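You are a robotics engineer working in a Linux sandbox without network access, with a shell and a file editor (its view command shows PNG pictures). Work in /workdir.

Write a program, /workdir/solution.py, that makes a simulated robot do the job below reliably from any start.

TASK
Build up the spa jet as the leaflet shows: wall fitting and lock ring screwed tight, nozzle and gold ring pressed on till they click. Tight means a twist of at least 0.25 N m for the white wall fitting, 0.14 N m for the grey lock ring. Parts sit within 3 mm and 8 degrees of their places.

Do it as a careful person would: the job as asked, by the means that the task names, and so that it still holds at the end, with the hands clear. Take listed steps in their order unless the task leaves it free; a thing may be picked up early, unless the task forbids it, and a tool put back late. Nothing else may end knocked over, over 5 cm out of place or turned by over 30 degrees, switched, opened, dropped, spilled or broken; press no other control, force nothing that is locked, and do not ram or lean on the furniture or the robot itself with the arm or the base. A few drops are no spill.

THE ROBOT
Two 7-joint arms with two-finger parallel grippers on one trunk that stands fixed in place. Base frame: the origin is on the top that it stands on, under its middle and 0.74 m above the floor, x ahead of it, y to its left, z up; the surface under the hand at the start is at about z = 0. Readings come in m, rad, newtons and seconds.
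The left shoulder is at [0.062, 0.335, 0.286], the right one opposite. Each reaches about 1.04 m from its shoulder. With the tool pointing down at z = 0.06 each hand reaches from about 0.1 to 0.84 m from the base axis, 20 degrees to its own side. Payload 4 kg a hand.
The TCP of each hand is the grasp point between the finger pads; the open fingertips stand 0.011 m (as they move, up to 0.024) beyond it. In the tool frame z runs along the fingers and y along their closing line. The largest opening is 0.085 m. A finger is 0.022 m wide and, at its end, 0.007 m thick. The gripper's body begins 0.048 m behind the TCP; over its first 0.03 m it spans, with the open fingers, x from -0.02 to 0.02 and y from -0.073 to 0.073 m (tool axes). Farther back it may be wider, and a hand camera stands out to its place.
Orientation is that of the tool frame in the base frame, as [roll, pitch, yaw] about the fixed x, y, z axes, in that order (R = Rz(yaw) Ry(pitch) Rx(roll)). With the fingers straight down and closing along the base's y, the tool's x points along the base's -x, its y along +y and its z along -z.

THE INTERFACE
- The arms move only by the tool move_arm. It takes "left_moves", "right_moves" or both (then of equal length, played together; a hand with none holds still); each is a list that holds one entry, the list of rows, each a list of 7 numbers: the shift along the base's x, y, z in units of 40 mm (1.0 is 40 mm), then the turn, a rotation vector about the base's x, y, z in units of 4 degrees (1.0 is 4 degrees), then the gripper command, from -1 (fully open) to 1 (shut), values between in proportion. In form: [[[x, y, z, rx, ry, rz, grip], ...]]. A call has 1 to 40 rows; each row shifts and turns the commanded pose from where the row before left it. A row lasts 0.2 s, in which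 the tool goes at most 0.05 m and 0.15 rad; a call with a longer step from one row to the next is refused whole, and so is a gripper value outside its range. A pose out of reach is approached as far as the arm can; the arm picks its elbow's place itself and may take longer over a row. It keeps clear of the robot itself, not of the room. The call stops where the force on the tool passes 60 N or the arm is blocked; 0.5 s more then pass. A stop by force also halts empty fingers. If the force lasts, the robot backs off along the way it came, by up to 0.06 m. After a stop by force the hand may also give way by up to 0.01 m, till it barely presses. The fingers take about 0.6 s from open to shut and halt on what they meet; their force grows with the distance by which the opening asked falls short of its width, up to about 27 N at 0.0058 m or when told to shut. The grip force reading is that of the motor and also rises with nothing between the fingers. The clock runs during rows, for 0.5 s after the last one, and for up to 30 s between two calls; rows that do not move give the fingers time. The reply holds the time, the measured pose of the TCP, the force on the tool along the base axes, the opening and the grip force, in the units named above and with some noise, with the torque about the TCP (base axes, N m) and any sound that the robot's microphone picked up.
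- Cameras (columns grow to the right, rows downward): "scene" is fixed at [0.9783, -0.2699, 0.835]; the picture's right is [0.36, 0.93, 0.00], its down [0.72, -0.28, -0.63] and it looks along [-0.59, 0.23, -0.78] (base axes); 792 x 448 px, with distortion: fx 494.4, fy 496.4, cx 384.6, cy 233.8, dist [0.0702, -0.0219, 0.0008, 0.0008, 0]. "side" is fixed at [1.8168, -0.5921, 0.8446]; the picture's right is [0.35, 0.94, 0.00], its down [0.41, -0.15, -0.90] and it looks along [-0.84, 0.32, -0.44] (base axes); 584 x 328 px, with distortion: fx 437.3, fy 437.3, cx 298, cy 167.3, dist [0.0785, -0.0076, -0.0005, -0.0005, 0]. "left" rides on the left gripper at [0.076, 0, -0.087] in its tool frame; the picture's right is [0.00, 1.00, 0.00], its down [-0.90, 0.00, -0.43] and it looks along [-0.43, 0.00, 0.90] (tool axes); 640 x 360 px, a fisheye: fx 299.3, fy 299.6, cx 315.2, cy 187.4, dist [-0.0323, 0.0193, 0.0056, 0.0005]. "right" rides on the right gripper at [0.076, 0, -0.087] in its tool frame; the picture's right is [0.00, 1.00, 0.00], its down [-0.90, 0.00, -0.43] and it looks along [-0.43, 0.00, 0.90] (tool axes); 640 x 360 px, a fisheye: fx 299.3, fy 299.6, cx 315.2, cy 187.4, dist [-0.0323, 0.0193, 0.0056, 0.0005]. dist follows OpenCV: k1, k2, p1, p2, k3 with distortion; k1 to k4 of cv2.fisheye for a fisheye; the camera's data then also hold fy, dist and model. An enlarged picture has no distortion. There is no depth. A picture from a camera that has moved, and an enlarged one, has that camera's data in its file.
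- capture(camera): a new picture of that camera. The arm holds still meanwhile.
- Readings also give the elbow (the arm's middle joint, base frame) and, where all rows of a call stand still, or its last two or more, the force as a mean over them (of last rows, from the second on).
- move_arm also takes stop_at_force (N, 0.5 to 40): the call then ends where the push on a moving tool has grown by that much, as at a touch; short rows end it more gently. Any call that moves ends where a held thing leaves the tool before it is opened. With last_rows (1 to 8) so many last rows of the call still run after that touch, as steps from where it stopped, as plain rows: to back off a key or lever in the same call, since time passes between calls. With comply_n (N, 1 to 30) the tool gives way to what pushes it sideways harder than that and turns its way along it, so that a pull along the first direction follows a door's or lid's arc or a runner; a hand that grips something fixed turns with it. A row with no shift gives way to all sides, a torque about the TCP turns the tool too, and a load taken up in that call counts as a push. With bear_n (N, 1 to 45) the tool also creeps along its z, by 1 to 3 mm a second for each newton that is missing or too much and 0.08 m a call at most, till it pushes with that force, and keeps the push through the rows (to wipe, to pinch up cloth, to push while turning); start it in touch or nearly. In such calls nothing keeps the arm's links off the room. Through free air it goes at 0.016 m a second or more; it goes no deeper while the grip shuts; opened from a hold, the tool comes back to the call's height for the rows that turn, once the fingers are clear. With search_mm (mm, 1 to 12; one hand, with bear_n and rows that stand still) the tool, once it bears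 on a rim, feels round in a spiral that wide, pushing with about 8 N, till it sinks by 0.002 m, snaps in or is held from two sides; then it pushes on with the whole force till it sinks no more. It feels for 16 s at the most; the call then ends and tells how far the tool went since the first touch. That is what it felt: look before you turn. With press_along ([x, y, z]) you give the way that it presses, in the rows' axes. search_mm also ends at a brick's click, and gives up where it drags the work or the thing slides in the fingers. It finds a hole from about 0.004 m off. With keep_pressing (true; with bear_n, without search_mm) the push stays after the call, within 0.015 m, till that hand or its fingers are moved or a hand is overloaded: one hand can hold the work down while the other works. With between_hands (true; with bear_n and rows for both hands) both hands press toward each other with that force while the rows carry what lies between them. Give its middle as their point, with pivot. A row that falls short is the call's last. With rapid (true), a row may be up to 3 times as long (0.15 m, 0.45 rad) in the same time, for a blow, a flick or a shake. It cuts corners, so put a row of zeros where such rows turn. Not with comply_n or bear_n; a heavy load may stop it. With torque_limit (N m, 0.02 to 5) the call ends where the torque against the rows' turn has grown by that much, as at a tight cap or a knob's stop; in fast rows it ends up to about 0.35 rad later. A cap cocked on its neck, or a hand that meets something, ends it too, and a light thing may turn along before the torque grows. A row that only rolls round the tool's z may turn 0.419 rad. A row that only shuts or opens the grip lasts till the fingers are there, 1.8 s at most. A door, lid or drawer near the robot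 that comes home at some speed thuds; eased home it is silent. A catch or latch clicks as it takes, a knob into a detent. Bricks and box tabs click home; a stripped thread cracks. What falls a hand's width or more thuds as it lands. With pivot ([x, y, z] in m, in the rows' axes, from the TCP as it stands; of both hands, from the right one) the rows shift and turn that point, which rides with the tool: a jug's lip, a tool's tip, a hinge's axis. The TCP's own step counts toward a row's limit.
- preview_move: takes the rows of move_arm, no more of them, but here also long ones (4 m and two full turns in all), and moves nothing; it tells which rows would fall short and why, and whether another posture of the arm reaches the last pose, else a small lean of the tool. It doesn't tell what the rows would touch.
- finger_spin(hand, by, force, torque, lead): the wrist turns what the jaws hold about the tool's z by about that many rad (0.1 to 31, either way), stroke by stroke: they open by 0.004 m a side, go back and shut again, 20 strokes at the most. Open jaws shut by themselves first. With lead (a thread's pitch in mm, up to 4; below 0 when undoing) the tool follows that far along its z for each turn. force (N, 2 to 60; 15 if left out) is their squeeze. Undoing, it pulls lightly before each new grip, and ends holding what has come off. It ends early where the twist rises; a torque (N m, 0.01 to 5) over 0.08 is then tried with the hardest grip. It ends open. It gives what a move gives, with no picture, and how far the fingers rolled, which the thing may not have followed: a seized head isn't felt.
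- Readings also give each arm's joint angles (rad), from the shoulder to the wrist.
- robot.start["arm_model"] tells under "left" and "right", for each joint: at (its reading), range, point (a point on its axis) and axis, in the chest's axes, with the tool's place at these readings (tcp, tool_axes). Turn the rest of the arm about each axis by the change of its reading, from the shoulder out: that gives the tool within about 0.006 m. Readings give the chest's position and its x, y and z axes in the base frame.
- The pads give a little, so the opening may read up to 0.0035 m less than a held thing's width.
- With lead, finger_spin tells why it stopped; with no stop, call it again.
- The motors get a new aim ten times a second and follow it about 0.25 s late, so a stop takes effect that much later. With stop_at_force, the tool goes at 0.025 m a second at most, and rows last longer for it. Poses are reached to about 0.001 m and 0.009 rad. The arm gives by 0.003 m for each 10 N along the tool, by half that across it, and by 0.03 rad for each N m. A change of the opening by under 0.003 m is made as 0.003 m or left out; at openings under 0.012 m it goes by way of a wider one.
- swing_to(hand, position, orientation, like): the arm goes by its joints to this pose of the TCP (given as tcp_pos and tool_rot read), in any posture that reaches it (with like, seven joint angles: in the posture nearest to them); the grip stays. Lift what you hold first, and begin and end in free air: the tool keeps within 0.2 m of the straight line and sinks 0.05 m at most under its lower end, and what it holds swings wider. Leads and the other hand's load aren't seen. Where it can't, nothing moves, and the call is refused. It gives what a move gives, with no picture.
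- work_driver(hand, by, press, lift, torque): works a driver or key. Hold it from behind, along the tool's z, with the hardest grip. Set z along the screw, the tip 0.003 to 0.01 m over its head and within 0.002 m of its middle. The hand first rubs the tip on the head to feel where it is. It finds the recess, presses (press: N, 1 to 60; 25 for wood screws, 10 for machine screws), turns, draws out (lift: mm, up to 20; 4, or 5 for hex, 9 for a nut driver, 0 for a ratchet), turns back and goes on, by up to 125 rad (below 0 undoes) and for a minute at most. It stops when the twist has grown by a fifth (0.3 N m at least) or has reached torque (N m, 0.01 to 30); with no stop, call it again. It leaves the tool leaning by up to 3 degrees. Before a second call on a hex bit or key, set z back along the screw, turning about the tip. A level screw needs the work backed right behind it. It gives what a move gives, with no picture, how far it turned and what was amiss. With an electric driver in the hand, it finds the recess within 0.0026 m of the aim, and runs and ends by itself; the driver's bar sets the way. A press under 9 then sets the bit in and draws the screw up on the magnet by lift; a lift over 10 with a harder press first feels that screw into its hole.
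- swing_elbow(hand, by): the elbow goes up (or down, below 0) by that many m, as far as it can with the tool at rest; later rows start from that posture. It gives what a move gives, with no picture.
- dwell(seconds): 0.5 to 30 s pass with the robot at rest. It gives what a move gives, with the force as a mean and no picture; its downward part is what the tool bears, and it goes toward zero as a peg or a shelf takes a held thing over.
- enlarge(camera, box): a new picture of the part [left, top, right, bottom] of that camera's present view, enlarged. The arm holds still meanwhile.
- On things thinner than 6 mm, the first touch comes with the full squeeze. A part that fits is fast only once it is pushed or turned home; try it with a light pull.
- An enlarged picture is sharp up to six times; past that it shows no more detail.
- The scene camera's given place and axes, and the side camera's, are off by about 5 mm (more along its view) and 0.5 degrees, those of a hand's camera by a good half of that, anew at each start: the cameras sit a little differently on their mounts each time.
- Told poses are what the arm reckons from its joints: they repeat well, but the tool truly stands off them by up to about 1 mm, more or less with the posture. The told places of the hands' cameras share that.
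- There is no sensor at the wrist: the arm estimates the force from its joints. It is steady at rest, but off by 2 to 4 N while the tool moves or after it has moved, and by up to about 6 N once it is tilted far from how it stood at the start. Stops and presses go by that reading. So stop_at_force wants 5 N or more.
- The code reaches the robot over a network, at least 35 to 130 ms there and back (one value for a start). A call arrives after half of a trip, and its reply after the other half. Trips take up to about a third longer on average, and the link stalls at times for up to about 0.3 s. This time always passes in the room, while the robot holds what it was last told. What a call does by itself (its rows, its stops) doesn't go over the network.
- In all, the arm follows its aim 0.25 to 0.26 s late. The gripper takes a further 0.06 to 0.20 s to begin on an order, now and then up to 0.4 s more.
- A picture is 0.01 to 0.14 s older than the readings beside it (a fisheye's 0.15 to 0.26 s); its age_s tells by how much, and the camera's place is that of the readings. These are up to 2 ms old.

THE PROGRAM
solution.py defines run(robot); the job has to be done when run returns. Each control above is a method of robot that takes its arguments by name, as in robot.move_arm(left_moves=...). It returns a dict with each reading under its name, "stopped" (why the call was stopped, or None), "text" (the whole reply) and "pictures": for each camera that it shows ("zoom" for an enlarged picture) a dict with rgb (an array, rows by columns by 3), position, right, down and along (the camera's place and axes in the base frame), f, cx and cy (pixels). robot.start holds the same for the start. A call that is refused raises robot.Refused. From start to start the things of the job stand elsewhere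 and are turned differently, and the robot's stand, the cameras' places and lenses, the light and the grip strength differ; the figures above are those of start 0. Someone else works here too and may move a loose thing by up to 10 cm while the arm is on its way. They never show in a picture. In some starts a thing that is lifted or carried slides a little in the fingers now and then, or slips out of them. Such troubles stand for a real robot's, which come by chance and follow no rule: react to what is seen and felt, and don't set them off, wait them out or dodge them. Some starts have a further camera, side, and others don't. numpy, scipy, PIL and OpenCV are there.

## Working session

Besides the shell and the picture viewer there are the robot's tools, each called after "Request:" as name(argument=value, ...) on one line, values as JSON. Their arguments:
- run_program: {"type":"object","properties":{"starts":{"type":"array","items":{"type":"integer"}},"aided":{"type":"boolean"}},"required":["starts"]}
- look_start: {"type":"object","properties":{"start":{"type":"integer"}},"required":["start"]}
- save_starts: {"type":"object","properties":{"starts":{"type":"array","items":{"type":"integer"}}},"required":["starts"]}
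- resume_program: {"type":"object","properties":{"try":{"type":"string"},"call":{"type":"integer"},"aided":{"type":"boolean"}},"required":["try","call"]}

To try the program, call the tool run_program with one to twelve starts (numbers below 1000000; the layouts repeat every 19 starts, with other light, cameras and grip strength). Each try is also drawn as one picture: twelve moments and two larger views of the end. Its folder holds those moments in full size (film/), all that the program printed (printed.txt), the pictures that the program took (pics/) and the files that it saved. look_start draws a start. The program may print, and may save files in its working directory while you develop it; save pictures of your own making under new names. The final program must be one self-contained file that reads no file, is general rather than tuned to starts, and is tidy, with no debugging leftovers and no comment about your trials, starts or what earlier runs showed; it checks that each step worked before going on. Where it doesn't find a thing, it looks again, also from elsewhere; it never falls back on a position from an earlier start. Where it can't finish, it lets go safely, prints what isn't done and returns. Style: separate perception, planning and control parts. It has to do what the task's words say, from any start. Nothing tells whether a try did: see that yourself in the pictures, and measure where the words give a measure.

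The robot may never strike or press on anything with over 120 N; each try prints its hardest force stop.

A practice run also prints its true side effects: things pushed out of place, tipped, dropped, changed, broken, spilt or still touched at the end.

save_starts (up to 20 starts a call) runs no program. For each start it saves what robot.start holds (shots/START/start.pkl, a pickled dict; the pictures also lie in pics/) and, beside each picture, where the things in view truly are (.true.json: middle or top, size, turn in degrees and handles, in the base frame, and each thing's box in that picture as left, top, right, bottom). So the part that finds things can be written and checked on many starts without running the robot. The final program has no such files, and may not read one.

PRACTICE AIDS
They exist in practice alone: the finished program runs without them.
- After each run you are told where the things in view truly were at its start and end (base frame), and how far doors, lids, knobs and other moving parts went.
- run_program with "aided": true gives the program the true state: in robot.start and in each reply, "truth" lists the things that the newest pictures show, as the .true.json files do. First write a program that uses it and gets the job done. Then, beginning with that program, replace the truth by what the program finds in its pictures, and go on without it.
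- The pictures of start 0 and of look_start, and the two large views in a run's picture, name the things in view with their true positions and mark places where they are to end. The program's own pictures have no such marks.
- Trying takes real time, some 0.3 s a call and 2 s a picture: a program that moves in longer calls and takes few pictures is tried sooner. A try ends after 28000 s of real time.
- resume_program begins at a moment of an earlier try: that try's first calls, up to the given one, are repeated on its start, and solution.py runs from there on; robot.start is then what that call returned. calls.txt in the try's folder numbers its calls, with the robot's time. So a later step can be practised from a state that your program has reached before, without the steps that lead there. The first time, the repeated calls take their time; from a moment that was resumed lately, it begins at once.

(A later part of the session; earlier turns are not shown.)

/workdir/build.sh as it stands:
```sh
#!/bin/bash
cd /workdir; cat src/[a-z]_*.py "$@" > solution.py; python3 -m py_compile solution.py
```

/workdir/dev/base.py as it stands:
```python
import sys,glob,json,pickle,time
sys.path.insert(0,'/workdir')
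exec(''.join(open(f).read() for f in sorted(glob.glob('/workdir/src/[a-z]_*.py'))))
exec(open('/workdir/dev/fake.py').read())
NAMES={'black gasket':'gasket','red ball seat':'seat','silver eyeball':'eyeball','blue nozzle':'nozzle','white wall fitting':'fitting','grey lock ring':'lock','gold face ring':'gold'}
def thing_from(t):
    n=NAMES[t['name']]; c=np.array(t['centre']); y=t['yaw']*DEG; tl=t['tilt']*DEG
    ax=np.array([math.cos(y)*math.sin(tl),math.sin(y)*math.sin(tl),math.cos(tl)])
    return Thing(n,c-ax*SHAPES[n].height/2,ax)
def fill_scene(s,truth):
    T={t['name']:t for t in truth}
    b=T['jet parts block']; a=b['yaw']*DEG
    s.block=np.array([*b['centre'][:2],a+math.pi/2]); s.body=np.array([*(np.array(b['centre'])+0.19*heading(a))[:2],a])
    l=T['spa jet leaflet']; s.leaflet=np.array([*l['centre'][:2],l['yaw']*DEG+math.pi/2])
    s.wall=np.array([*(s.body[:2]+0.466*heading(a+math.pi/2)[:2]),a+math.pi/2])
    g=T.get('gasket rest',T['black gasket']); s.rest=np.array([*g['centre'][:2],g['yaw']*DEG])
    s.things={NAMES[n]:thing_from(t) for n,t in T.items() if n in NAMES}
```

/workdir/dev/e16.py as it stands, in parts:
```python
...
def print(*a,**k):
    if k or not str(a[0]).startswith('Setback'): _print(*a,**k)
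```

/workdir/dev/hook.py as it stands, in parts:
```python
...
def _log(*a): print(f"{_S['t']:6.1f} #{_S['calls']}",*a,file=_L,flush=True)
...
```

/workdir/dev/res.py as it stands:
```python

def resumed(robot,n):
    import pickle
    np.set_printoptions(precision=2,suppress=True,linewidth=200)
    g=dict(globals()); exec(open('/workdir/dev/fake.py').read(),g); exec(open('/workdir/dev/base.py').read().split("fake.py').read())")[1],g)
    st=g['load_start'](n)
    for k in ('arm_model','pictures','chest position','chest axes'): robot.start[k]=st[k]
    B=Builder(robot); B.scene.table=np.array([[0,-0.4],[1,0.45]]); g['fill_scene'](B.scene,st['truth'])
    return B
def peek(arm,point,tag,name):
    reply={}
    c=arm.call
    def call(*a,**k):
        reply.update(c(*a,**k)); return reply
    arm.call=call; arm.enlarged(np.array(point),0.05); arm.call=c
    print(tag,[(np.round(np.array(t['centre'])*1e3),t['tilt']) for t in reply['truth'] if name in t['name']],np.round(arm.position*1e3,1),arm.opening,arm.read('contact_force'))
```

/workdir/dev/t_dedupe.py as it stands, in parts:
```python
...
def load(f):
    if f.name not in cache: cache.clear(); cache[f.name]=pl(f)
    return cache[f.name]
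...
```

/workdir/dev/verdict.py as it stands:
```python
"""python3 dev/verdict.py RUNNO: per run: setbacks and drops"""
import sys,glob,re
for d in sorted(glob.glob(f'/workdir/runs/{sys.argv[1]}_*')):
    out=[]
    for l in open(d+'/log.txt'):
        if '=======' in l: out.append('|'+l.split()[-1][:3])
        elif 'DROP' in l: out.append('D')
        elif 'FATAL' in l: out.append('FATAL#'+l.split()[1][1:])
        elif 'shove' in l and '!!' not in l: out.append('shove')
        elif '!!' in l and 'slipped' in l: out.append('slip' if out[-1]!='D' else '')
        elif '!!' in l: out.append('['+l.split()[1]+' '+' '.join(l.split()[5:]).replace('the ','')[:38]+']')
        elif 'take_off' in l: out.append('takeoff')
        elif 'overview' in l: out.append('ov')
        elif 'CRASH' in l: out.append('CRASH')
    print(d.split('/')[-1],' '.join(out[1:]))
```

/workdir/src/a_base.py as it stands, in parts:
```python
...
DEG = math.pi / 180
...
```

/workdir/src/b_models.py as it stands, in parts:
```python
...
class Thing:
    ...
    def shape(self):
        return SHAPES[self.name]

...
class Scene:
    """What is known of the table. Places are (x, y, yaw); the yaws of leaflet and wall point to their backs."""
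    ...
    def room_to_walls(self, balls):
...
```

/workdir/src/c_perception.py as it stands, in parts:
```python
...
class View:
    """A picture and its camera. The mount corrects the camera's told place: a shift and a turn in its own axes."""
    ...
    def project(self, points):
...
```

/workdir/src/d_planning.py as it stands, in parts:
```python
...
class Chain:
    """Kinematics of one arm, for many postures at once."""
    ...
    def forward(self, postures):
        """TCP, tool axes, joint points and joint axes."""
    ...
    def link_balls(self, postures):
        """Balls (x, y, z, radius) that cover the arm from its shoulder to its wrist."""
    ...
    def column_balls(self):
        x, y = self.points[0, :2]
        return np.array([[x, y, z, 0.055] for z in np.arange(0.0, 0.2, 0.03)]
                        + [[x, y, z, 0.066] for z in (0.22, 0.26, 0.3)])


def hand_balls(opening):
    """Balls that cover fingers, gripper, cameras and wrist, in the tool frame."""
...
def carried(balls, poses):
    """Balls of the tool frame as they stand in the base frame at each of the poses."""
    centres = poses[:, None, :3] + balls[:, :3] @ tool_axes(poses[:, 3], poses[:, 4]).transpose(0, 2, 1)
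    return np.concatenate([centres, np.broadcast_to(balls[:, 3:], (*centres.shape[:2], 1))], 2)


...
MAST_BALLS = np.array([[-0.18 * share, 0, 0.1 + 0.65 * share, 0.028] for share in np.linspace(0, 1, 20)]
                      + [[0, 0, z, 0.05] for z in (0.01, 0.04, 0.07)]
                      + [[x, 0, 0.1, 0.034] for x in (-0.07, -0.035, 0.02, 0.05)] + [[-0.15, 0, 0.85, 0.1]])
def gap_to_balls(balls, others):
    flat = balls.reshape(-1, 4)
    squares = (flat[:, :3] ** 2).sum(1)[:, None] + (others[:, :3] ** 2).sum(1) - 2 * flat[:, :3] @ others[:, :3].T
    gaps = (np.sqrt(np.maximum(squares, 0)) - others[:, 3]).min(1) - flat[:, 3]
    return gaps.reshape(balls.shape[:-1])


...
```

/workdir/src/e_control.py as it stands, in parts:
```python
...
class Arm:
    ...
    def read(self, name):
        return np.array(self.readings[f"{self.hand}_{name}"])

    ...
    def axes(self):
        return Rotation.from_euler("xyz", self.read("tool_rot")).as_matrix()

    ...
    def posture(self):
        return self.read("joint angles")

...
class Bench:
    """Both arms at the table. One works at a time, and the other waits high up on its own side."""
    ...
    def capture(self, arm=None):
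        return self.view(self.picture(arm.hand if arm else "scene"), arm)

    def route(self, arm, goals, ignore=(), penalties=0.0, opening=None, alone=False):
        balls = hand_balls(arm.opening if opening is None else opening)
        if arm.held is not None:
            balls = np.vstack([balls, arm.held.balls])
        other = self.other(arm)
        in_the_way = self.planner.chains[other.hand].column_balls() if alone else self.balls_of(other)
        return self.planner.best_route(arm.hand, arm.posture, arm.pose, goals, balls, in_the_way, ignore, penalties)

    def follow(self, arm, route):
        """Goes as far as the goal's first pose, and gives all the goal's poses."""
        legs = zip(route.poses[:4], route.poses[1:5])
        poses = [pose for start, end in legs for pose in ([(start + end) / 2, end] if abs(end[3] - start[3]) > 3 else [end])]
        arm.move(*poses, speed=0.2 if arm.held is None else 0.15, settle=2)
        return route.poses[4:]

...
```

```bash
cd /workdir; cat > /tmp/e.py <<'EOF'

def run(robot):
    np.set_printoptions(precision=3,suppress=True,linewidth=200)
    s=robot.start
    print(s['left_joint angles'],s['left_elbow'],s['left_tcp_pos'],s['left_tool_rot'])
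    print({k:v for k,v in s.items() if 'lean' in k})
    for c in ('scene','side'):
        try: robot.capture(camera=c)
        except Exception as e: print(e)
EOF
./build.sh /tmp/e.py; python3 - <<'EOF'
import pickle,glob
exec(''.join(open(f).read() for f in sorted(glob.glob('/workdir/src/[a-z]_*.py'))))
st=pickle.load(open('/workdir/shots/17/start.pkl','rb'))
print(st['arm_model']['left']); print(st['chest position'])
EOF
cat dev/fake.py | head -70
```

```text
{'at': [0.38676, 0.39654, -0.30194, 1.19747, 0.11432, 1.56434, 2.47418], 'range': [[-3.05433, 3.05433], [-2.19911, 2.19911], [-3.05433, 3.05433], [0.03491, 2.53073], [-3.05433, 3.05433], [-2.04204, 2.04204], [-3.05433, 3.05433]], 'point': [[0.06, 0.33, -0.1283], [0.062, 0.335, 0.0], [0.1397, 0.3102, 0.1941], [0.211, 0.2746, 0.3889], [0.3708, 0.1407, 0.3882], [0.4539, 0.075, 0.3874], [0.4537, 0.0748, 0.22]], 'axis': [[0.0, 0.0, -1.0], [0.3772, 0.9262, 0.0], [0.3577, -0.1457, 0.9224], [0.6141, 0.7808, -0.1148], [0.7855, -0.6188, -0.007], [0.6188, 0.7855, -0.0007], [-0.0009, -0.0002, -1.0]], 'slides': [False, False, False, False, False, False, False], 'tcp': [0.4535, 0.0748, 0.0779], 'tool_axes': [[-1.0, -0.0002, 0.0009], [-0.0002, 1.0, -0.0002], [-0.0009, -0.0002, -1.0]]}
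[0.0, -0.0002, 0.2857]
import pickle,json,glob,sys,time
def load_start(s):
    st=pickle.load(open(f'/workdir/shots/{s}/start.pkl','rb'))
    T={}
    for f in sorted(glob.glob(f'/workdir/shots/{s}/pics/*.true.json')):
        for t in json.load(open(f))['things']: T[t['name']]=t
    st['truth']=list(T.values()); return st
class Fake:
    class Refused(Exception): pass
    def __init__(s,start):
        s.start=start; s.ch={h:Chain(start,h) for h in HANDS}; s.q={h:np.array(start[h+'_joint angles']) for h in HANDS}; s.w={h:0.085 for h in HANDS}; s.t=0
    def rd(s):
        r={'stopped':None,'time_s':s.t}
        for h in HANDS:
            p,R,_,_=s.ch[h].forward(s.q[h]); r[h+'_tcp_pos']=p[0]; r[h+'_tool_rot']=Rotation.from_matrix(R[0]).as_euler('xyz'); r[h+'_joint angles']=s.q[h]; r[h+'_gripper_width']=s.w[h]
        return r
    def swing_to(s,hand,position,orientation,like):
        s.q[hand]=np.array(like); s.t+=5; return s.rd()
    def move_arm(s,left_moves=None,right_moves=None,**k):
        for h,m in (('left',left_moves),('right',right_moves)):
            if m is None: continue
            p,R,_,_=s.ch[h].forward(s.q[h]); p=p[0]; R=R[0]
            for row in m[0]:
                p=p+0.04*np.array(row[:3]); R=turn(4*DEG*np.array(row[3:6]))@R
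                yaw=math.atan2(-R[0,1],R[1,1]); pose=np.array([*p,yaw,math.atan2(R[:,2]@heading(yaw),-R[2,2])])
                s.q[h]=s.ch[h].follow(s.q[h][None],pose[None],5)[0][0]; s.w[h]=(1-row[6])/2*0.085; s.t+=0.2
        s.t+=0.7
        return s.rd()
```

Request:
resume_program(try="048_start416", call=47, aided=true)

```text
start 416: the program ran to its end; ended at 98 s after 2 calls; force stops 0; side effects: jet leaflet is still touched; picture: runs/049_start416/film.png
truly, at the start (base frame, m): black gasket middle [0.121, -0.051, 0.011], turned -10.0 degrees; red ball seat middle [0.704, 0.08, 0.009], turned 99.0 degrees; silver eyeball middle [0.46, 0.108, 0.021], turned -116.0 degrees; blue nozzle middle [0.127, 0.045, 0.009], turned -11.0 degrees; white wall fitting middle [0.41, -0.142, 0.018], turned -82.0 degrees; grey lock ring middle [0.761, -0.141, 0.015], turned -68.0 degrees; gold face ring middle [0.528, -0.221, 0.009], turned -155.0 degrees; spa jet leaflet middle [0.541, 0.265, 0.133], turned 1.0 degrees; jet parts block middle [0.26, -0.016, 0.008], turned 0.0 degrees; gasket rest middle [0.121, -0.051, 0.004], turned -10.0 degrees
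truly, at the end (base frame, m): black gasket middle [0.121, -0.051, 0.011], turned -10.0 degrees; red ball seat middle [0.704, 0.08, 0.009], turned 99.0 degrees; silver eyeball middle [0.46, 0.108, 0.021], turned -116.0 degrees; blue nozzle middle [0.127, 0.045, 0.009], turned -11.0 degrees; white wall fitting middle [0.41, -0.142, 0.018], turned -82.0 degrees; grey lock ring middle [0.761, -0.141, 0.015], turned -68.0 degrees; gold face ring middle [0.528, -0.221, 0.009], turned -155.0 degrees; gasket rest middle [0.121, -0.051, 0.004], turned -10.0 degrees; jet parts block middle [0.26, -0.016, 0.008], turned 0.0 degrees; spa jet leaflet middle [0.541, 0.265, 0.133], turned 1.0 degrees
[0.157, 1.422, -1.236, 1.803, 0.653, 1.216, 1.731] [0.4719, 0.2738, 0.354] [0.1539, 0.0398, 0.0317] [3.142, -0.787, 2.941]
{'the left upper arm leant on something, up to 53 N': ''}
```

```bash
cd /workdir; ls runs/049_start416/pics; python3 - <<'EOF'
import cv2,glob
f=sorted(glob.glob('/workdir/runs/049_start416/pics/*.png'))
a=[cv2.imread(x) for x in f if 'scene' in x][-1]; b=[cv2.imread(x) for x in f if 'side' in x][-1]
b=cv2.resize(b,(int(b.shape[1]*a.shape[0]/b.shape[0]),a.shape[0]))
import numpy as np
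cv2.imwrite('/workdir/v/a.png',np.hstack([a,b]))
EOF
```

```text
063_scene.json
063_scene.png
064_side.json
064_side.png
```

View /workdir/v/a.png

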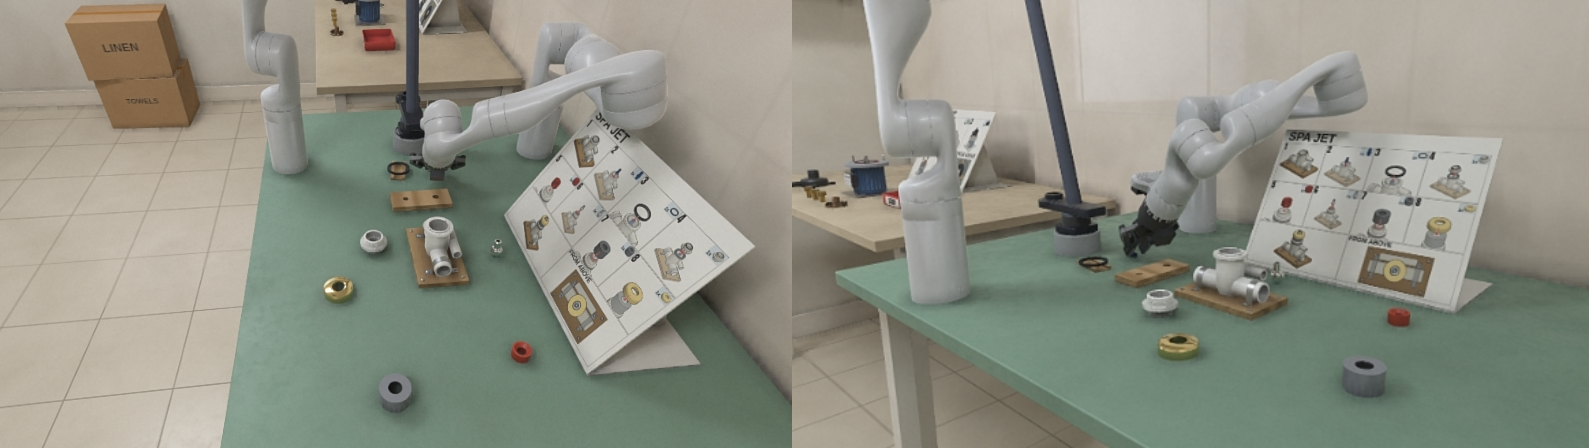

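```bash
cd /workdir; cat > dev/t_link.py <<'EOF'
import pickle,glob,json,sys
exec(''.join(open(f).read() for f in sorted(glob.glob('/workdir/src/[a-z]_*.py'))))
np.set_printoptions(precision=3,suppress=True,linewidth=200)
st=pickle.load(open('/workdir/shots/17/start.pkl','rb'))
ch=Chain(st,'left'); q=np.array([0.157, 1.422, -1.236, 1.803, 0.653, 1.216, 1.731])
tcp,tool,P,Ax=ch.forward(q); print(tcp,P[0],Ax[0])
balls=ch.link_balls(q)[0]
S=Scene(); S.leaflet=np.array([0.541,0.265,math.pi/2+1*DEG]); print(S.room_to_walls(balls))
ims=[]
for n in ('063_scene','064_side'):
    j=json.load(open(f'/workdir/runs/049_start416/pics/{n}.json')); j['rgb']=cv2.imread(f'/workdir/runs/049_start416/pics/{n}.png')
    v=View(j); k=3 if 'scene' in n else 4; im=cv2.resize(v.rgb,None,fx=k,fy=k,interpolation=cv2.INTER_CUBIC)
    for b in balls:
        p=v.project(b[:3]); cv2.circle(im,tuple(np.int32((p+.5)*k)),int(b[3]*v.focal[0]/((b[:3]-v.eye)@v.axes[:,2])*k),(0,200,0),1)
    for i in (1,3,5):
        for s in np.arange(-0.1,0.101,0.025):
            p=v.project(P[0,i]+s*Ax[0,i]); cv2.circle(im,tuple(np.int32((p+.5)*k)),3,(0,0,255) if s>0.001 else (255,0,0),-1)
    c=v.project(P[0,3])*k; x0=int(c[0]-650); y0=max(0,int(c[1]-250)); ims.append(im[y0:y0+600,x0:x0+850])
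cv2.imwrite('/workdir/v/a.png',np.hstack(ims))
EOF
python3 dev/t_link.py
```

```text
[[0.154 0.039 0.032]] [[ 0.06   0.33   0.157]
 [ 0.061  0.335  0.286]
 [ 0.267  0.309  0.317]
 [ 0.472  0.274  0.354]
 [ 0.403  0.089  0.287]
 [ 0.369 -0.004  0.25 ]
 [ 0.253  0.019  0.132]] [[ 0.     0.    -1.   ]
 [ 0.157  0.988  0.   ]
 [ 0.977 -0.155  0.148]
 [ 0.19   0.303 -0.934]
 [-0.322 -0.88  -0.35 ]
 [ 0.714  0.017 -0.7  ]
 [-0.695  0.14  -0.706]]
[ 0.122  0.058  0.003 -0.015 -0.004  0.008  0.033  0.064  0.096  0.127  0.159  0.19 ]
```

View /workdir/v/a.png

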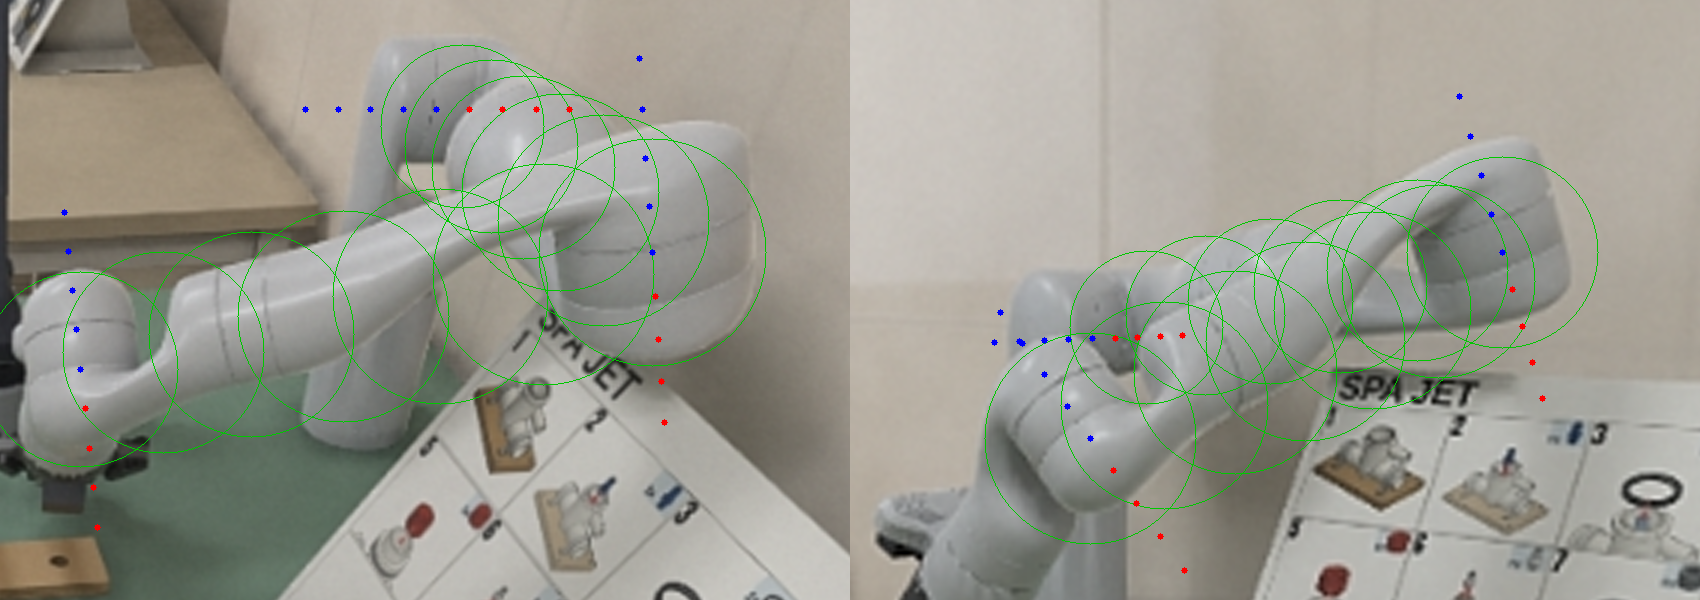

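```bash
cd /workdir; cat >> dev/hook.py <<'EOF'
_f0=Bench.follow; _DRIFT=[]
def _follow(self,arm,route):
    ch=self.planner.chains[arm.hand]; q=arm.posture[None]; q0=arm.posture; pred=[]
    for a,b in zip(route.poses[:4],route.poses[1:5]):
        n=math.ceil(np.abs((b-a)/[0.025,0.025,0.025,0.2,0.12]).max()+0.01)
        for s in np.linspace(0,1,n+1)[1:]: q=ch.follow(q,(a+s*(b-a))[None])[0]; pred.append(q[0])
    r=_f0(self,arm,route)
    e=np.linalg.norm(ch.forward(q)[2][0,3]-ch.forward(arm.posture)[2][0,3])
    rp,rr=(self.scene.room_to_walls(ch.link_balls(x)).min() for x in (q,arm.posture))
    _DRIFT.append(dict(hand=arm.hand,q0=q0,route=route.poses,pred=q[0],real=arm.posture,e=e,rp=rp,rr=rr,leaflet=self.scene.leaflet,wall=self.scene.wall,call=_S['calls'],model={k:self.robot.start[k] for k in('arm_model','chest position','chest axes')}))
    pickle.dump(_DRIFT,open('drift.pkl','wb'))
    if e>0.04 or rr<0.01: _log('   drift',arm.hand,f'{e*1e3:.0f} room pred {rp*1e3:.0f} real {rr*1e3:.0f}',np.round(q[0],2),np.round(arm.posture,2))
    return r
Bench.follow=_follow
EOF
./build.sh dev/hook.py
```

```text
(no output)
```

Request:
run_program(starts=[416,427,431], aided=true)

```text
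start 416: the program ran to its end; ended at 775 s after 341 calls; force stops 0; side effects: none; picture: runs/050_start416/film.png
truly, at the start (base frame, m): black gasket middle [0.121, -0.051, 0.011], turned -10.0 degrees; red ball seat middle [0.704, 0.08, 0.009], turned 99.0 degrees; silver eyeball middle [0.46, 0.108, 0.021], turned -116.0 degrees; blue nozzle middle [0.127, 0.045, 0.009], turned -11.0 degrees; white wall fitting middle [0.41, -0.142, 0.018], turned -82.0 degrees; grey lock ring middle [0.761, -0.141, 0.015], turned -68.0 degrees; gold face ring middle [0.528, -0.221, 0.009], turned -155.0 degrees; spa jet leaflet middle [0.541, 0.265, 0.133], turned 1.0 degrees; jet parts block middle [0.26, -0.016, 0.008], turned 0.0 degrees; gasket rest middle [0.121, -0.051, 0.004], turned -10.0 degrees
truly, at the end (base frame, m): black gasket middle [0.45, -0.016, 0.086], turned -10.0 degrees; red ball seat middle [0.45, -0.016, 0.104], turned 98.0 degrees; silver eyeball middle [0.45, -0.016, 0.122], turned -116.0 degrees; blue nozzle middle [0.45, -0.016, 0.072], turned 30.0 degrees; white wall fitting middle [0.45, -0.016, 0.091], turned -95.0 degrees; grey lock ring middle [0.45, -0.016, 0.112], turned -64.0 degrees; gold face ring middle [0.45, -0.016, 0.124], turned -156.0 degrees
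Setback: the fitting has been moved
Setback: the fitting has not come tight
The spa jet is built up.

start 427: the program ran to its end; ended at 796 s after 375 calls; force stops 0; side effects: none; picture: runs/050_start427/film.png
truly, at the start (base frame, m): black gasket middle [0.157, -0.123, 0.011], turned 23.0 degrees; red ball seat middle [0.825, -0.123, 0.009], turned 10.0 degrees; silver eyeball middle [0.229, -0.12, 0.012], turned -109.0 degrees; blue nozzle middle [0.332, -0.017, 0.009], turned 160.0 degrees; white wall fitting middle [0.326, -0.161, 0.018], turned -47.0 degrees; grey lock ring middle [0.522, -0.189, 0.015], turned -79.0 degrees; gold face ring middle [0.681, -0.073, 0.009], turned 143.0 degrees; spa jet leaflet middle [0.414, 0.239, 0.133], turned 5.0 degrees; jet parts block middle [0.26, -0.016, 0.008], turned 0.0 degrees
truly, at the end (base frame, m): black gasket middle [0.45, -0.017, 0.087], turned 97.0 degrees; red ball seat middle [0.451, -0.016, 0.104], turned 99.0 degrees; silver eyeball middle [0.451, -0.016, 0.122], turned 43.0 degrees; white wall fitting middle [0.45, -0.016, 0.091], turned -55.0 degrees; grey lock ring middle [0.45, -0.016, 0.112], turned -81.0 degrees; gold face ring middle [0.45, -0.016, 0.124], turned 143.0 degrees
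Setback: the fingers can't get at the eyeball
Setback: the fingers can't get at the eyeball
The spa jet is built up.

start 431: the program ran to its end; ended at 667 s after 319 calls; force stops 0; side effects: none; picture: runs/050_start431/film.png
truly, at the start (base frame, m): black gasket middle [0.247, 0.278, 0.011], turned -91.0 degrees; red ball seat middle [0.375, -0.389, 0.009], turned -44.0 degrees; silver eyeball middle [0.214, 0.08, 0.021], turned 15.0 degrees; blue nozzle middle [0.441, -0.089, 0.009], turned 139.0 degrees; white wall fitting middle [0.465, 0.229, 0.018], turned -148.0 degrees; grey lock ring middle [0.364, -0.264, 0.015], turned -6.0 degrees; gold face ring middle [0.253, -0.214, 0.009], turned -117.0 degrees; jet parts block middle [0.334, 0.14, 0.008], turned -90.0 degrees; gasket rest middle [0.247, 0.278, 0.004], turned -91.0 degrees; spa jet leaflet middle [0.619, -0.052, 0.133], turned -91.0 degrees
truly, at the end (base frame, m): black gasket middle [0.333, -0.05, 0.087], turned -94.0 degrees; red ball seat middle [0.334, -0.05, 0.104], turned 55.0 degrees; silver eyeball middle [0.334, -0.05, 0.122], turned 116.0 degrees; blue nozzle middle [0.334, -0.05, 0.072], turned 99.0 degrees; white wall fitting middle [0.334, -0.05, 0.091], turned -155.0 degrees; grey lock ring middle [0.334, -0.05, 0.112], turned 98.0 degrees; gold face ring middle [0.334, -0.05, 0.124], turned -117.0 degrees
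The spa jet is built up.
```

```bash
cd /workdir; python3 - <<'EOF'
import pickle,glob,numpy as np
np.set_printoptions(precision=2,suppress=True,linewidth=200)
D=[d for f in glob.glob('runs/050*/drift.pkl') for d in pickle.load(open(f,'rb'))]
e=np.array([d['e'] for d in D])*1e3; print(len(e),np.percentile(e,[50,75,90,95,99,100]))
d=pickle.load(open('runs/050_start416/drift.pkl','rb'))[-1]; print(d['leaflet'],d['wall'])
EOF
grep -h "drift" runs/050*/log.txt | cut -c1-200; grep -h -B6 -A1 "not come tight" runs/050_start416/log.txt | cut -c1-220; python3 dev/verdict.py 050; grep -h -B3 "can't get at" runs/050_start427/log.txt | cut -c1-200
```

```text
168 [  1.66   2.4    3.77   7.42  26.46 149.74]
[0.54 0.27 1.57] [1.12 0.46 1.57]
  92.6 #45    drift left 150 room pred 63 real -4 [ 0.34  1.07 -0.79  1.79  0.14  1.1   2.23] [ 0.16  1.38 -1.27  1.78  0.6   1.27  1.74]
 240.8 #145   pick left yaw180 lean0 w56.3 held[-0.7 -0.2 33.3] lean_up-0.0
 244.2 #147    choose1 g31/37 fitting foot[448.6 -16.0 105.9] tilt0.1 err[-0.3 -0.0 0.3] ttilt0 q0.86 moved [0.2 0.1 0.0]
 244.2 #147    choose9 g31/38 body foot[449.6 -16.5 -0.2] tilt0.0 q0.76 moved [0.3 -0.2 -0.0]
 248.3 #149   feel_down touch=True foot[449.8 -16.7 85.0]
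 248.3 #149   insert axis[449.6 -16.5 -0.2] q[ 0.7  0.7 -0.   1.5  0.   0.9 -0.7]
 319.6 #156      finger_spin {'by': 30.0, 'torque': 0.34} p [450.4 -18.4 119.3] F [-0.9, -0.1, 0.7] w 0.0409 the grip shut on nothing {'fingers rolled': 13.614, 'strokes': 5}
 319.6 #156   !! screw Trouble the fitting has not come tight
 322.3 #158 add =========== fitting
050_start416 |noz |gas |fit [#129 fitting has been moved] |fit [#156 fitting has not come tight] |fit |sea |eye |loc |gol
050_start427 |noz |gas |fit |sea |eye [#222 fingers can't get at eyeball] |eye [#226 fingers can't get at eyeball] |eye shove |loc |gol
050_start431 |noz |gas |fit |sea |eye |loc |gol
 449.5 #220   hover right [234.5 -119.0] 0.075 yaw-120 lean0
 449.5 #222    measure g43/48 eyeball foot[234.7 -105.0 15.1] tilt0.0 err[5.7 15.0 24.1] ttilt103 q0.65
 449.5 #222    measure g43/49 eyeball foot[209.2 -115.8 15.8] tilt103.3 err[-0.2 -1.6 -1.0] ttilt103 q0.89
 449.5 #222   !! pick OutOfReach the fingers can't get at the eyeball
--
 461.7 #224   hover right [228.8 -121.6] 0.075 yaw-150 lean-0
 461.7 #226    measure g44/50 eyeball foot[239.4 -111.9 15.0] tilt0.0 err[10.4 8.1 24.0] ttilt103 q0.63
 461.7 #226    measure g44/51 eyeball foot[209.0 -115.7 16.0] tilt103.2 err[-0.4 -1.7 -0.8] ttilt103 q0.89
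 461.7 #226   !! pick OutOfReach the fingers can't get at the eyeball
```

```bash
cd /workdir; cat > /tmp/t.py <<'EOF'
import pickle,glob
exec(''.join(open(f).read() for f in sorted(glob.glob('/workdir/src/[a-z]_*.py'))))
np.set_printoptions(precision=2,suppress=True,linewidth=200)
D=[d for f in glob.glob('runs/050*/drift.pkl') for d in pickle.load(open(f,'rb'))]
for d in sorted(D,key=lambda d:-d['e'])[:5]:
    print('----',d['hand'],d['call'],round(d['e']*1e3),d['real']); print(d['route'][:5])
    ch=Chain(d['model'],d['hand']); q=d['q0'][None]; P=d['route']; out=[]
    for a,b in zip(P[:4],P[1:5]):
        n=math.ceil(np.abs((b-a)/[0.025,0.025,0.025,0.2,0.12]).max()+0.01)
        for s in np.linspace(0,1,n+1)[1:]:
            p=(a+s*(b-a))[None]; q=ch.follow(q,p)[0]
            links=ch.link_balls(q); g=carried(hand_balls(0.03),p)
            out.append((q[0],gap_to_balls(links,MAST_BALLS).min(),gap_to_balls(g,MAST_BALLS).min(),gap_to_balls(g,ch.column_balls()).min()))
    for o in out[::max(1,len(out)//(20 if d['e']>0.1 else 5))]+out[-1:]: print(o[0],np.array(o[1:]))
EOF
python3 /tmp/t.py
```

```text
---- left 45 150 [ 0.16  1.38 -1.27  1.78  0.6   1.27  1.74]
[[ 0.12  0.05  0.1  -2.62  0.  ]
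 [ 0.12  0.05  0.15 -2.62  0.  ]
 [ 0.17 -0.05  0.23 -4.56 -0.4 ]
 [ 0.16  0.04  0.15 -6.5  -0.8 ]
 [ 0.16  0.04  0.06 -6.5  -0.8 ]]
[ 1.12  0.28 -0.27  2.25  0.13  0.62 -2.01] [0.12 0.04 0.16]
[ 1.1   0.22 -0.29  2.22  0.1   0.71 -1.97] [0.13 0.05 0.16]
[ 1.11  0.23 -0.32  2.17  0.16  0.76 -1.86] [0.12 0.05 0.17]
[ 1.12  0.23 -0.34  2.14  0.22  0.8  -1.74] [0.12 0.06 0.18]
[ 1.12  0.23 -0.37  2.12  0.28  0.81 -1.62] [0.11 0.06 0.19]
[ 1.11  0.22 -0.4   2.11  0.33  0.81 -1.48] [0.11 0.07 0.2 ]
[ 1.09  0.2  -0.43  2.11  0.37  0.78 -1.32] [0.11 0.07 0.21]
[ 1.05  0.17 -0.46  2.13  0.39  0.74 -1.13] [0.11 0.08 0.21]
[ 0.99  0.14 -0.49  2.14  0.38  0.68 -0.9 ] [0.12 0.09 0.2 ]
[ 0.9   0.12 -0.52  2.15  0.31  0.61 -0.62] [0.13 0.1  0.2 ]
[ 0.79  0.1  -0.56  2.16  0.18  0.54 -0.25] [0.15 0.11 0.21]
[ 0.65  0.1  -0.62  2.15 -0.02  0.51  0.18] [0.18 0.12 0.21]
[ 0.46  0.11 -0.71  2.21 -0.28  0.47  0.69] [0.2  0.11 0.21]
[ 0.27  0.15 -0.8   2.23 -0.47  0.49  1.14] [0.23 0.1  0.2 ]
[ 0.14  0.23 -0.86  2.23 -0.54  0.54  1.46] [0.25 0.09 0.2 ]
[ 0.08  0.33 -0.89  2.21 -0.5   0.6   1.67] [0.28 0.09 0.2 ]
[ 0.06  0.44 -0.9   2.16 -0.41  0.69  1.81] [0.28 0.08 0.2 ]
[ 0.07  0.55 -0.9   2.09 -0.31  0.79  1.91] [0.28 0.07 0.2 ]
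[ 0.1   0.64 -0.89  2.01 -0.22  0.9   1.99] [0.28 0.07 0.2 ]
[ 0.15  0.74 -0.89  1.93 -0.12  1.02  2.06] [0.28 0.07 0.2 ]
[ 0.22  0.82 -0.88  1.85 -0.04  1.15  2.13] [0.28 0.06 0.2 ]
[ 0.29  0.9  -0.88  1.76  0.04  1.27  2.2 ] [0.27 0.06 0.21]
[ 0.3   0.94 -0.86  1.78  0.06  1.23  2.21] [0.27 0.05 0.21]
[ 0.32  0.98 -0.84  1.79  0.09  1.18  2.21] [0.27 0.05 0.22]
[ 0.33  1.02 -0.81  1.79  0.11  1.14  2.22] [0.27 0.05 0.22]
[ 0.34  1.07 -0.79  1.79  0.14  1.1   2.23] [0.27 0.06 0.22]
[ 0.34  1.07 -0.79  1.79  0.14  1.1   2.23] [0.27 0.06 0.22]
---- right 252 31 [-0.65  1.26 -0.85  1.7  -0.03  1.01  2.13]
[[ 0.27 -0.18  0.07 -2.03  0.78]
 [ 0.27 -0.18  0.07 -2.03  0.78]
 [ 0.38 -0.16  0.08 -1.54 -0.12]
 [ 0.4  -0.17  0.07 -1.05 -1.02]
 [ 0.4  -0.17  0.05 -1.05 -1.02]]
[0.98 0.84 0.21 1.83 0.08 1.23 0.27] [0.22 0.17 0.17]
[0.9  0.62 0.18 2.   0.16 0.91 0.43] [0.24 0.21 0.2 ]
[0.62 0.47 0.05 2.14 0.11 0.6  0.81] [0.26 0.25 0.22]
[ 0.02  0.5  -0.34  2.17 -0.15  0.45  1.47] [0.28 0.28 0.23]
[-0.46  0.76 -0.67  2.08 -0.23  0.56  1.96] [0.3  0.31 0.23]
[-0.6   1.07 -0.75  1.82 -0.18  0.9   2.19] [0.31 0.33 0.26]
[-0.6   1.2  -0.74  1.7  -0.16  1.02  2.25] [0.32 0.33 0.27]
---- right 23 24 [ 1.19  0.29  2.28  1.61 -1.61  1.54 -1.72]
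[[ 0.45 -0.02  0.12  1.39  0.  ]
 [ 0.45 -0.02  0.2   1.39  0.  ]
 [ 0.5  -0.19  0.44  0.91  0.7 ]
 [ 0.55 -0.36  0.68  0.44  1.4 ]
 [ 0.55 -0.36  0.68  0.44  1.4 ]]
[ 1.39  1.21  1.69  1.59 -1.21  1.67 -1.5 ] [0.11 0.31 0.35]
[ 1.33  1.01  1.79  1.59 -1.14  1.76 -1.5 ] [0.14 0.36 0.33]
[ 1.22  0.73  1.94  1.68 -1.18  1.8  -1.48] [0.19 0.46 0.3 ]
[ 1.14  0.51  2.08  1.67 -1.3   1.8  -1.57] [0.23 0.51 0.32]
[ 1.11  0.38  2.21  1.64 -1.51  1.72 -1.69] [0.23 0.52 0.36]
[ 1.09  0.34  2.26  1.61 -1.67  1.61 -1.74] [0.23 0.52 0.4 ]
---- right 20 17 [ 1.39  1.24  1.67  1.62 -1.24  1.65 -1.49]
[[ 0.45 -0.02  0.16  2.79 -0.01]
 [ 0.45 -0.02  0.16  2.79 -0.01]
 [ 0.45 -0.02  0.16  2.1  -0.  ]
 [ 0.45 -0.02  0.16  1.4   0.  ]
 [ 0.45 -0.02  0.12  1.4   0.  ]]
[ 1.39  1.1   1.59  1.58 -1.1   1.58 -0.16] [0.12 0.33 0.37]
[ 1.39  1.14  1.63  1.57 -1.13  1.62 -0.49] [0.12 0.34 0.37]
[ 1.39  1.17  1.68  1.57 -1.17  1.67 -0.82] [0.11 0.32 0.36]
[ 1.39  1.2   1.72  1.57 -1.2   1.71 -1.16] [0.11 0.32 0.36]
[ 1.38  1.23  1.75  1.57 -1.22  1.74 -1.49] [0.11 0.32 0.35]
[ 1.39  1.28  1.72  1.62 -1.27  1.7  -1.47] [0.11 0.31 0.35]
[ 1.39  1.28  1.72  1.62 -1.27  1.7  -1.47] [0.11 0.31 0.35]
---- right 231 12 [ 0.63 -0.28  0.77  1.05 -0.28  1.55  0.52]
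[[ 0.23 -0.12  0.1  -2.61 -0.  ]
 [ 0.23 -0.12  0.2  -2.61 -0.  ]
 [ 0.32 -0.24  0.45 -2.66 -0.44]
 [ 0.42 -0.36  0.7  -2.71 -0.87]
 [ 0.42 -0.36  0.7  -2.71 -0.87]]
[ 0.62  0.26 -0.31  2.33  0.15  0.57 -0.52] [0.24 0.14 0.13]
[ 0.52 -0.01 -0.33  2.17  0.01  0.94 -0.33] [0.26 0.2  0.13]
[ 0.41 -0.29 -0.12  2.02 -0.03  1.17 -0.03] [0.26 0.3  0.14]
[ 0.4  -0.39  0.11  1.78 -0.04  1.32  0.19] [0.27 0.35 0.2 ]
[ 0.43 -0.38  0.33  1.49 -0.1   1.42  0.37] [0.27 0.38 0.29]
[ 0.52 -0.29  0.65  1.13 -0.27  1.53  0.52] [0.27 0.43 0.4 ]
[ 0.56 -0.25  0.75  1.04 -0.33  1.57  0.55] [0.27 0.44 0.42]
```

```bash
cd /workdir; grep "calibrate left" runs/050_start416/log.txt; sed -n 148,158p runs/050_start416/calls.txt; cat > dev/e18.py <<'EOF'

def run(robot):
    B=resumed(robot,17); arm=B.bench.arms[0]; arm.body_axis=np.array([0.4496,-0.0165,0]); arm.grip=1-2*arm.opening/0.085
    P=np.array([0.4496,-0.0165,0.1]); peek(arm,P,'start','fitting')
    for i in range(9):
        r=arm.call("finger_spin",hand='left',by=3.0,force=15,torque=0.34,lead=3.0); print(r['stopped'],r.get('fingers rolled'),r.get('strokes'),r['time_s']); peek(arm,P,i,'fitting')
        if r['stopped']: break
EOF
./build.sh dev/res.py dev/e18.py
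```

```text
  76.7 #40   calibrate left [-2.1 -1.6 -3.8 4.0 4.1 2.3] [449.6 -16.5 0.0]
148 245.9 s move_arm
149 248.3 s move_arm
150 249.1 s move_arm
151 250.5 s move_arm
152 251.8 s move_arm
153 253.3 s move_arm
154 254.5 s move_arm
155 255.7 s move_arm
156 319.6 s finger_spin
157 320.9 s move_arm
158 322.3 s move_arm
```

Request:
resume_program(try="050_start416", call=155, aided=true)

```text
start 416: the program ran to its end; ended at 329 s after 9 calls; force stops 0; side effects: jet fitting is still touched; picture: runs/051_start416/film.png
truly, at the start (base frame, m): black gasket middle [0.121, -0.051, 0.011], turned -10.0 degrees; red ball seat middle [0.704, 0.08, 0.009], turned 99.0 degrees; silver eyeball middle [0.46, 0.108, 0.021], turned -116.0 degrees; blue nozzle middle [0.127, 0.045, 0.009], turned -11.0 degrees; white wall fitting middle [0.41, -0.142, 0.018], turned -82.0 degrees; grey lock ring middle [0.761, -0.141, 0.015], turned -68.0 degrees; gold face ring middle [0.528, -0.221, 0.009], turned -155.0 degrees; spa jet leaflet middle [0.541, 0.265, 0.133], turned 1.0 degrees; jet parts block middle [0.26, -0.016, 0.008], turned 0.0 degrees; gasket rest middle [0.121, -0.051, 0.004], turned -10.0 degrees
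truly, at the end (base frame, m): black gasket middle [0.45, -0.016, 0.087], turned -10.0 degrees; red ball seat middle [0.704, 0.08, 0.009], turned 99.0 degrees; silver eyeball middle [0.46, 0.108, 0.021], turned -116.0 degrees; blue nozzle middle [0.45, -0.016, 0.072], turned 30.0 degrees; white wall fitting middle [0.45, -0.016, 0.096], turned 120.0 degrees; grey lock ring middle [0.761, -0.141, 0.015], turned -68.0 degrees; gold face ring middle [0.528, -0.221, 0.009], turned -155.0 degrees; jet parts block middle [0.26, -0.016, 0.008], turned 0.0 degrees; spa jet leaflet middle [0.541, 0.267, 0.133], turned 1.0 degrees; gasket rest middle [0.121, -0.051, 0.004], turned -10.0 degrees
start [(array([450., -16., 101.]), 0)] [449.5 -16.6 118.6] 0.0689 [ 0.  -0.3  1.8]
None 3.002 2 265.1
0 [(array([450., -16.,  99.]), 0)] [449.7 -16.4 117.4] 0.0707 [-0.8  0.6  0.8]
None 3.002 2 282.3
1 [(array([450., -16.,  98.]), 0)] [449.1 -16.  116.5] 0.0707 [-0.4 -0.8  1. ]
None 3.002 3 306.7
2 [(array([450., -16.,  96.]), 0)] [449.5 -16.5 116.4] 0.0707 [-0.4  0.6  1.2]
the grip shut on nothing 0.0 1 329.1
3 [(array([450., -16.,  96.]), 0)] [449.3 -17.  121.8] 0.0409 [-0.9 -0.4  0.4]
```

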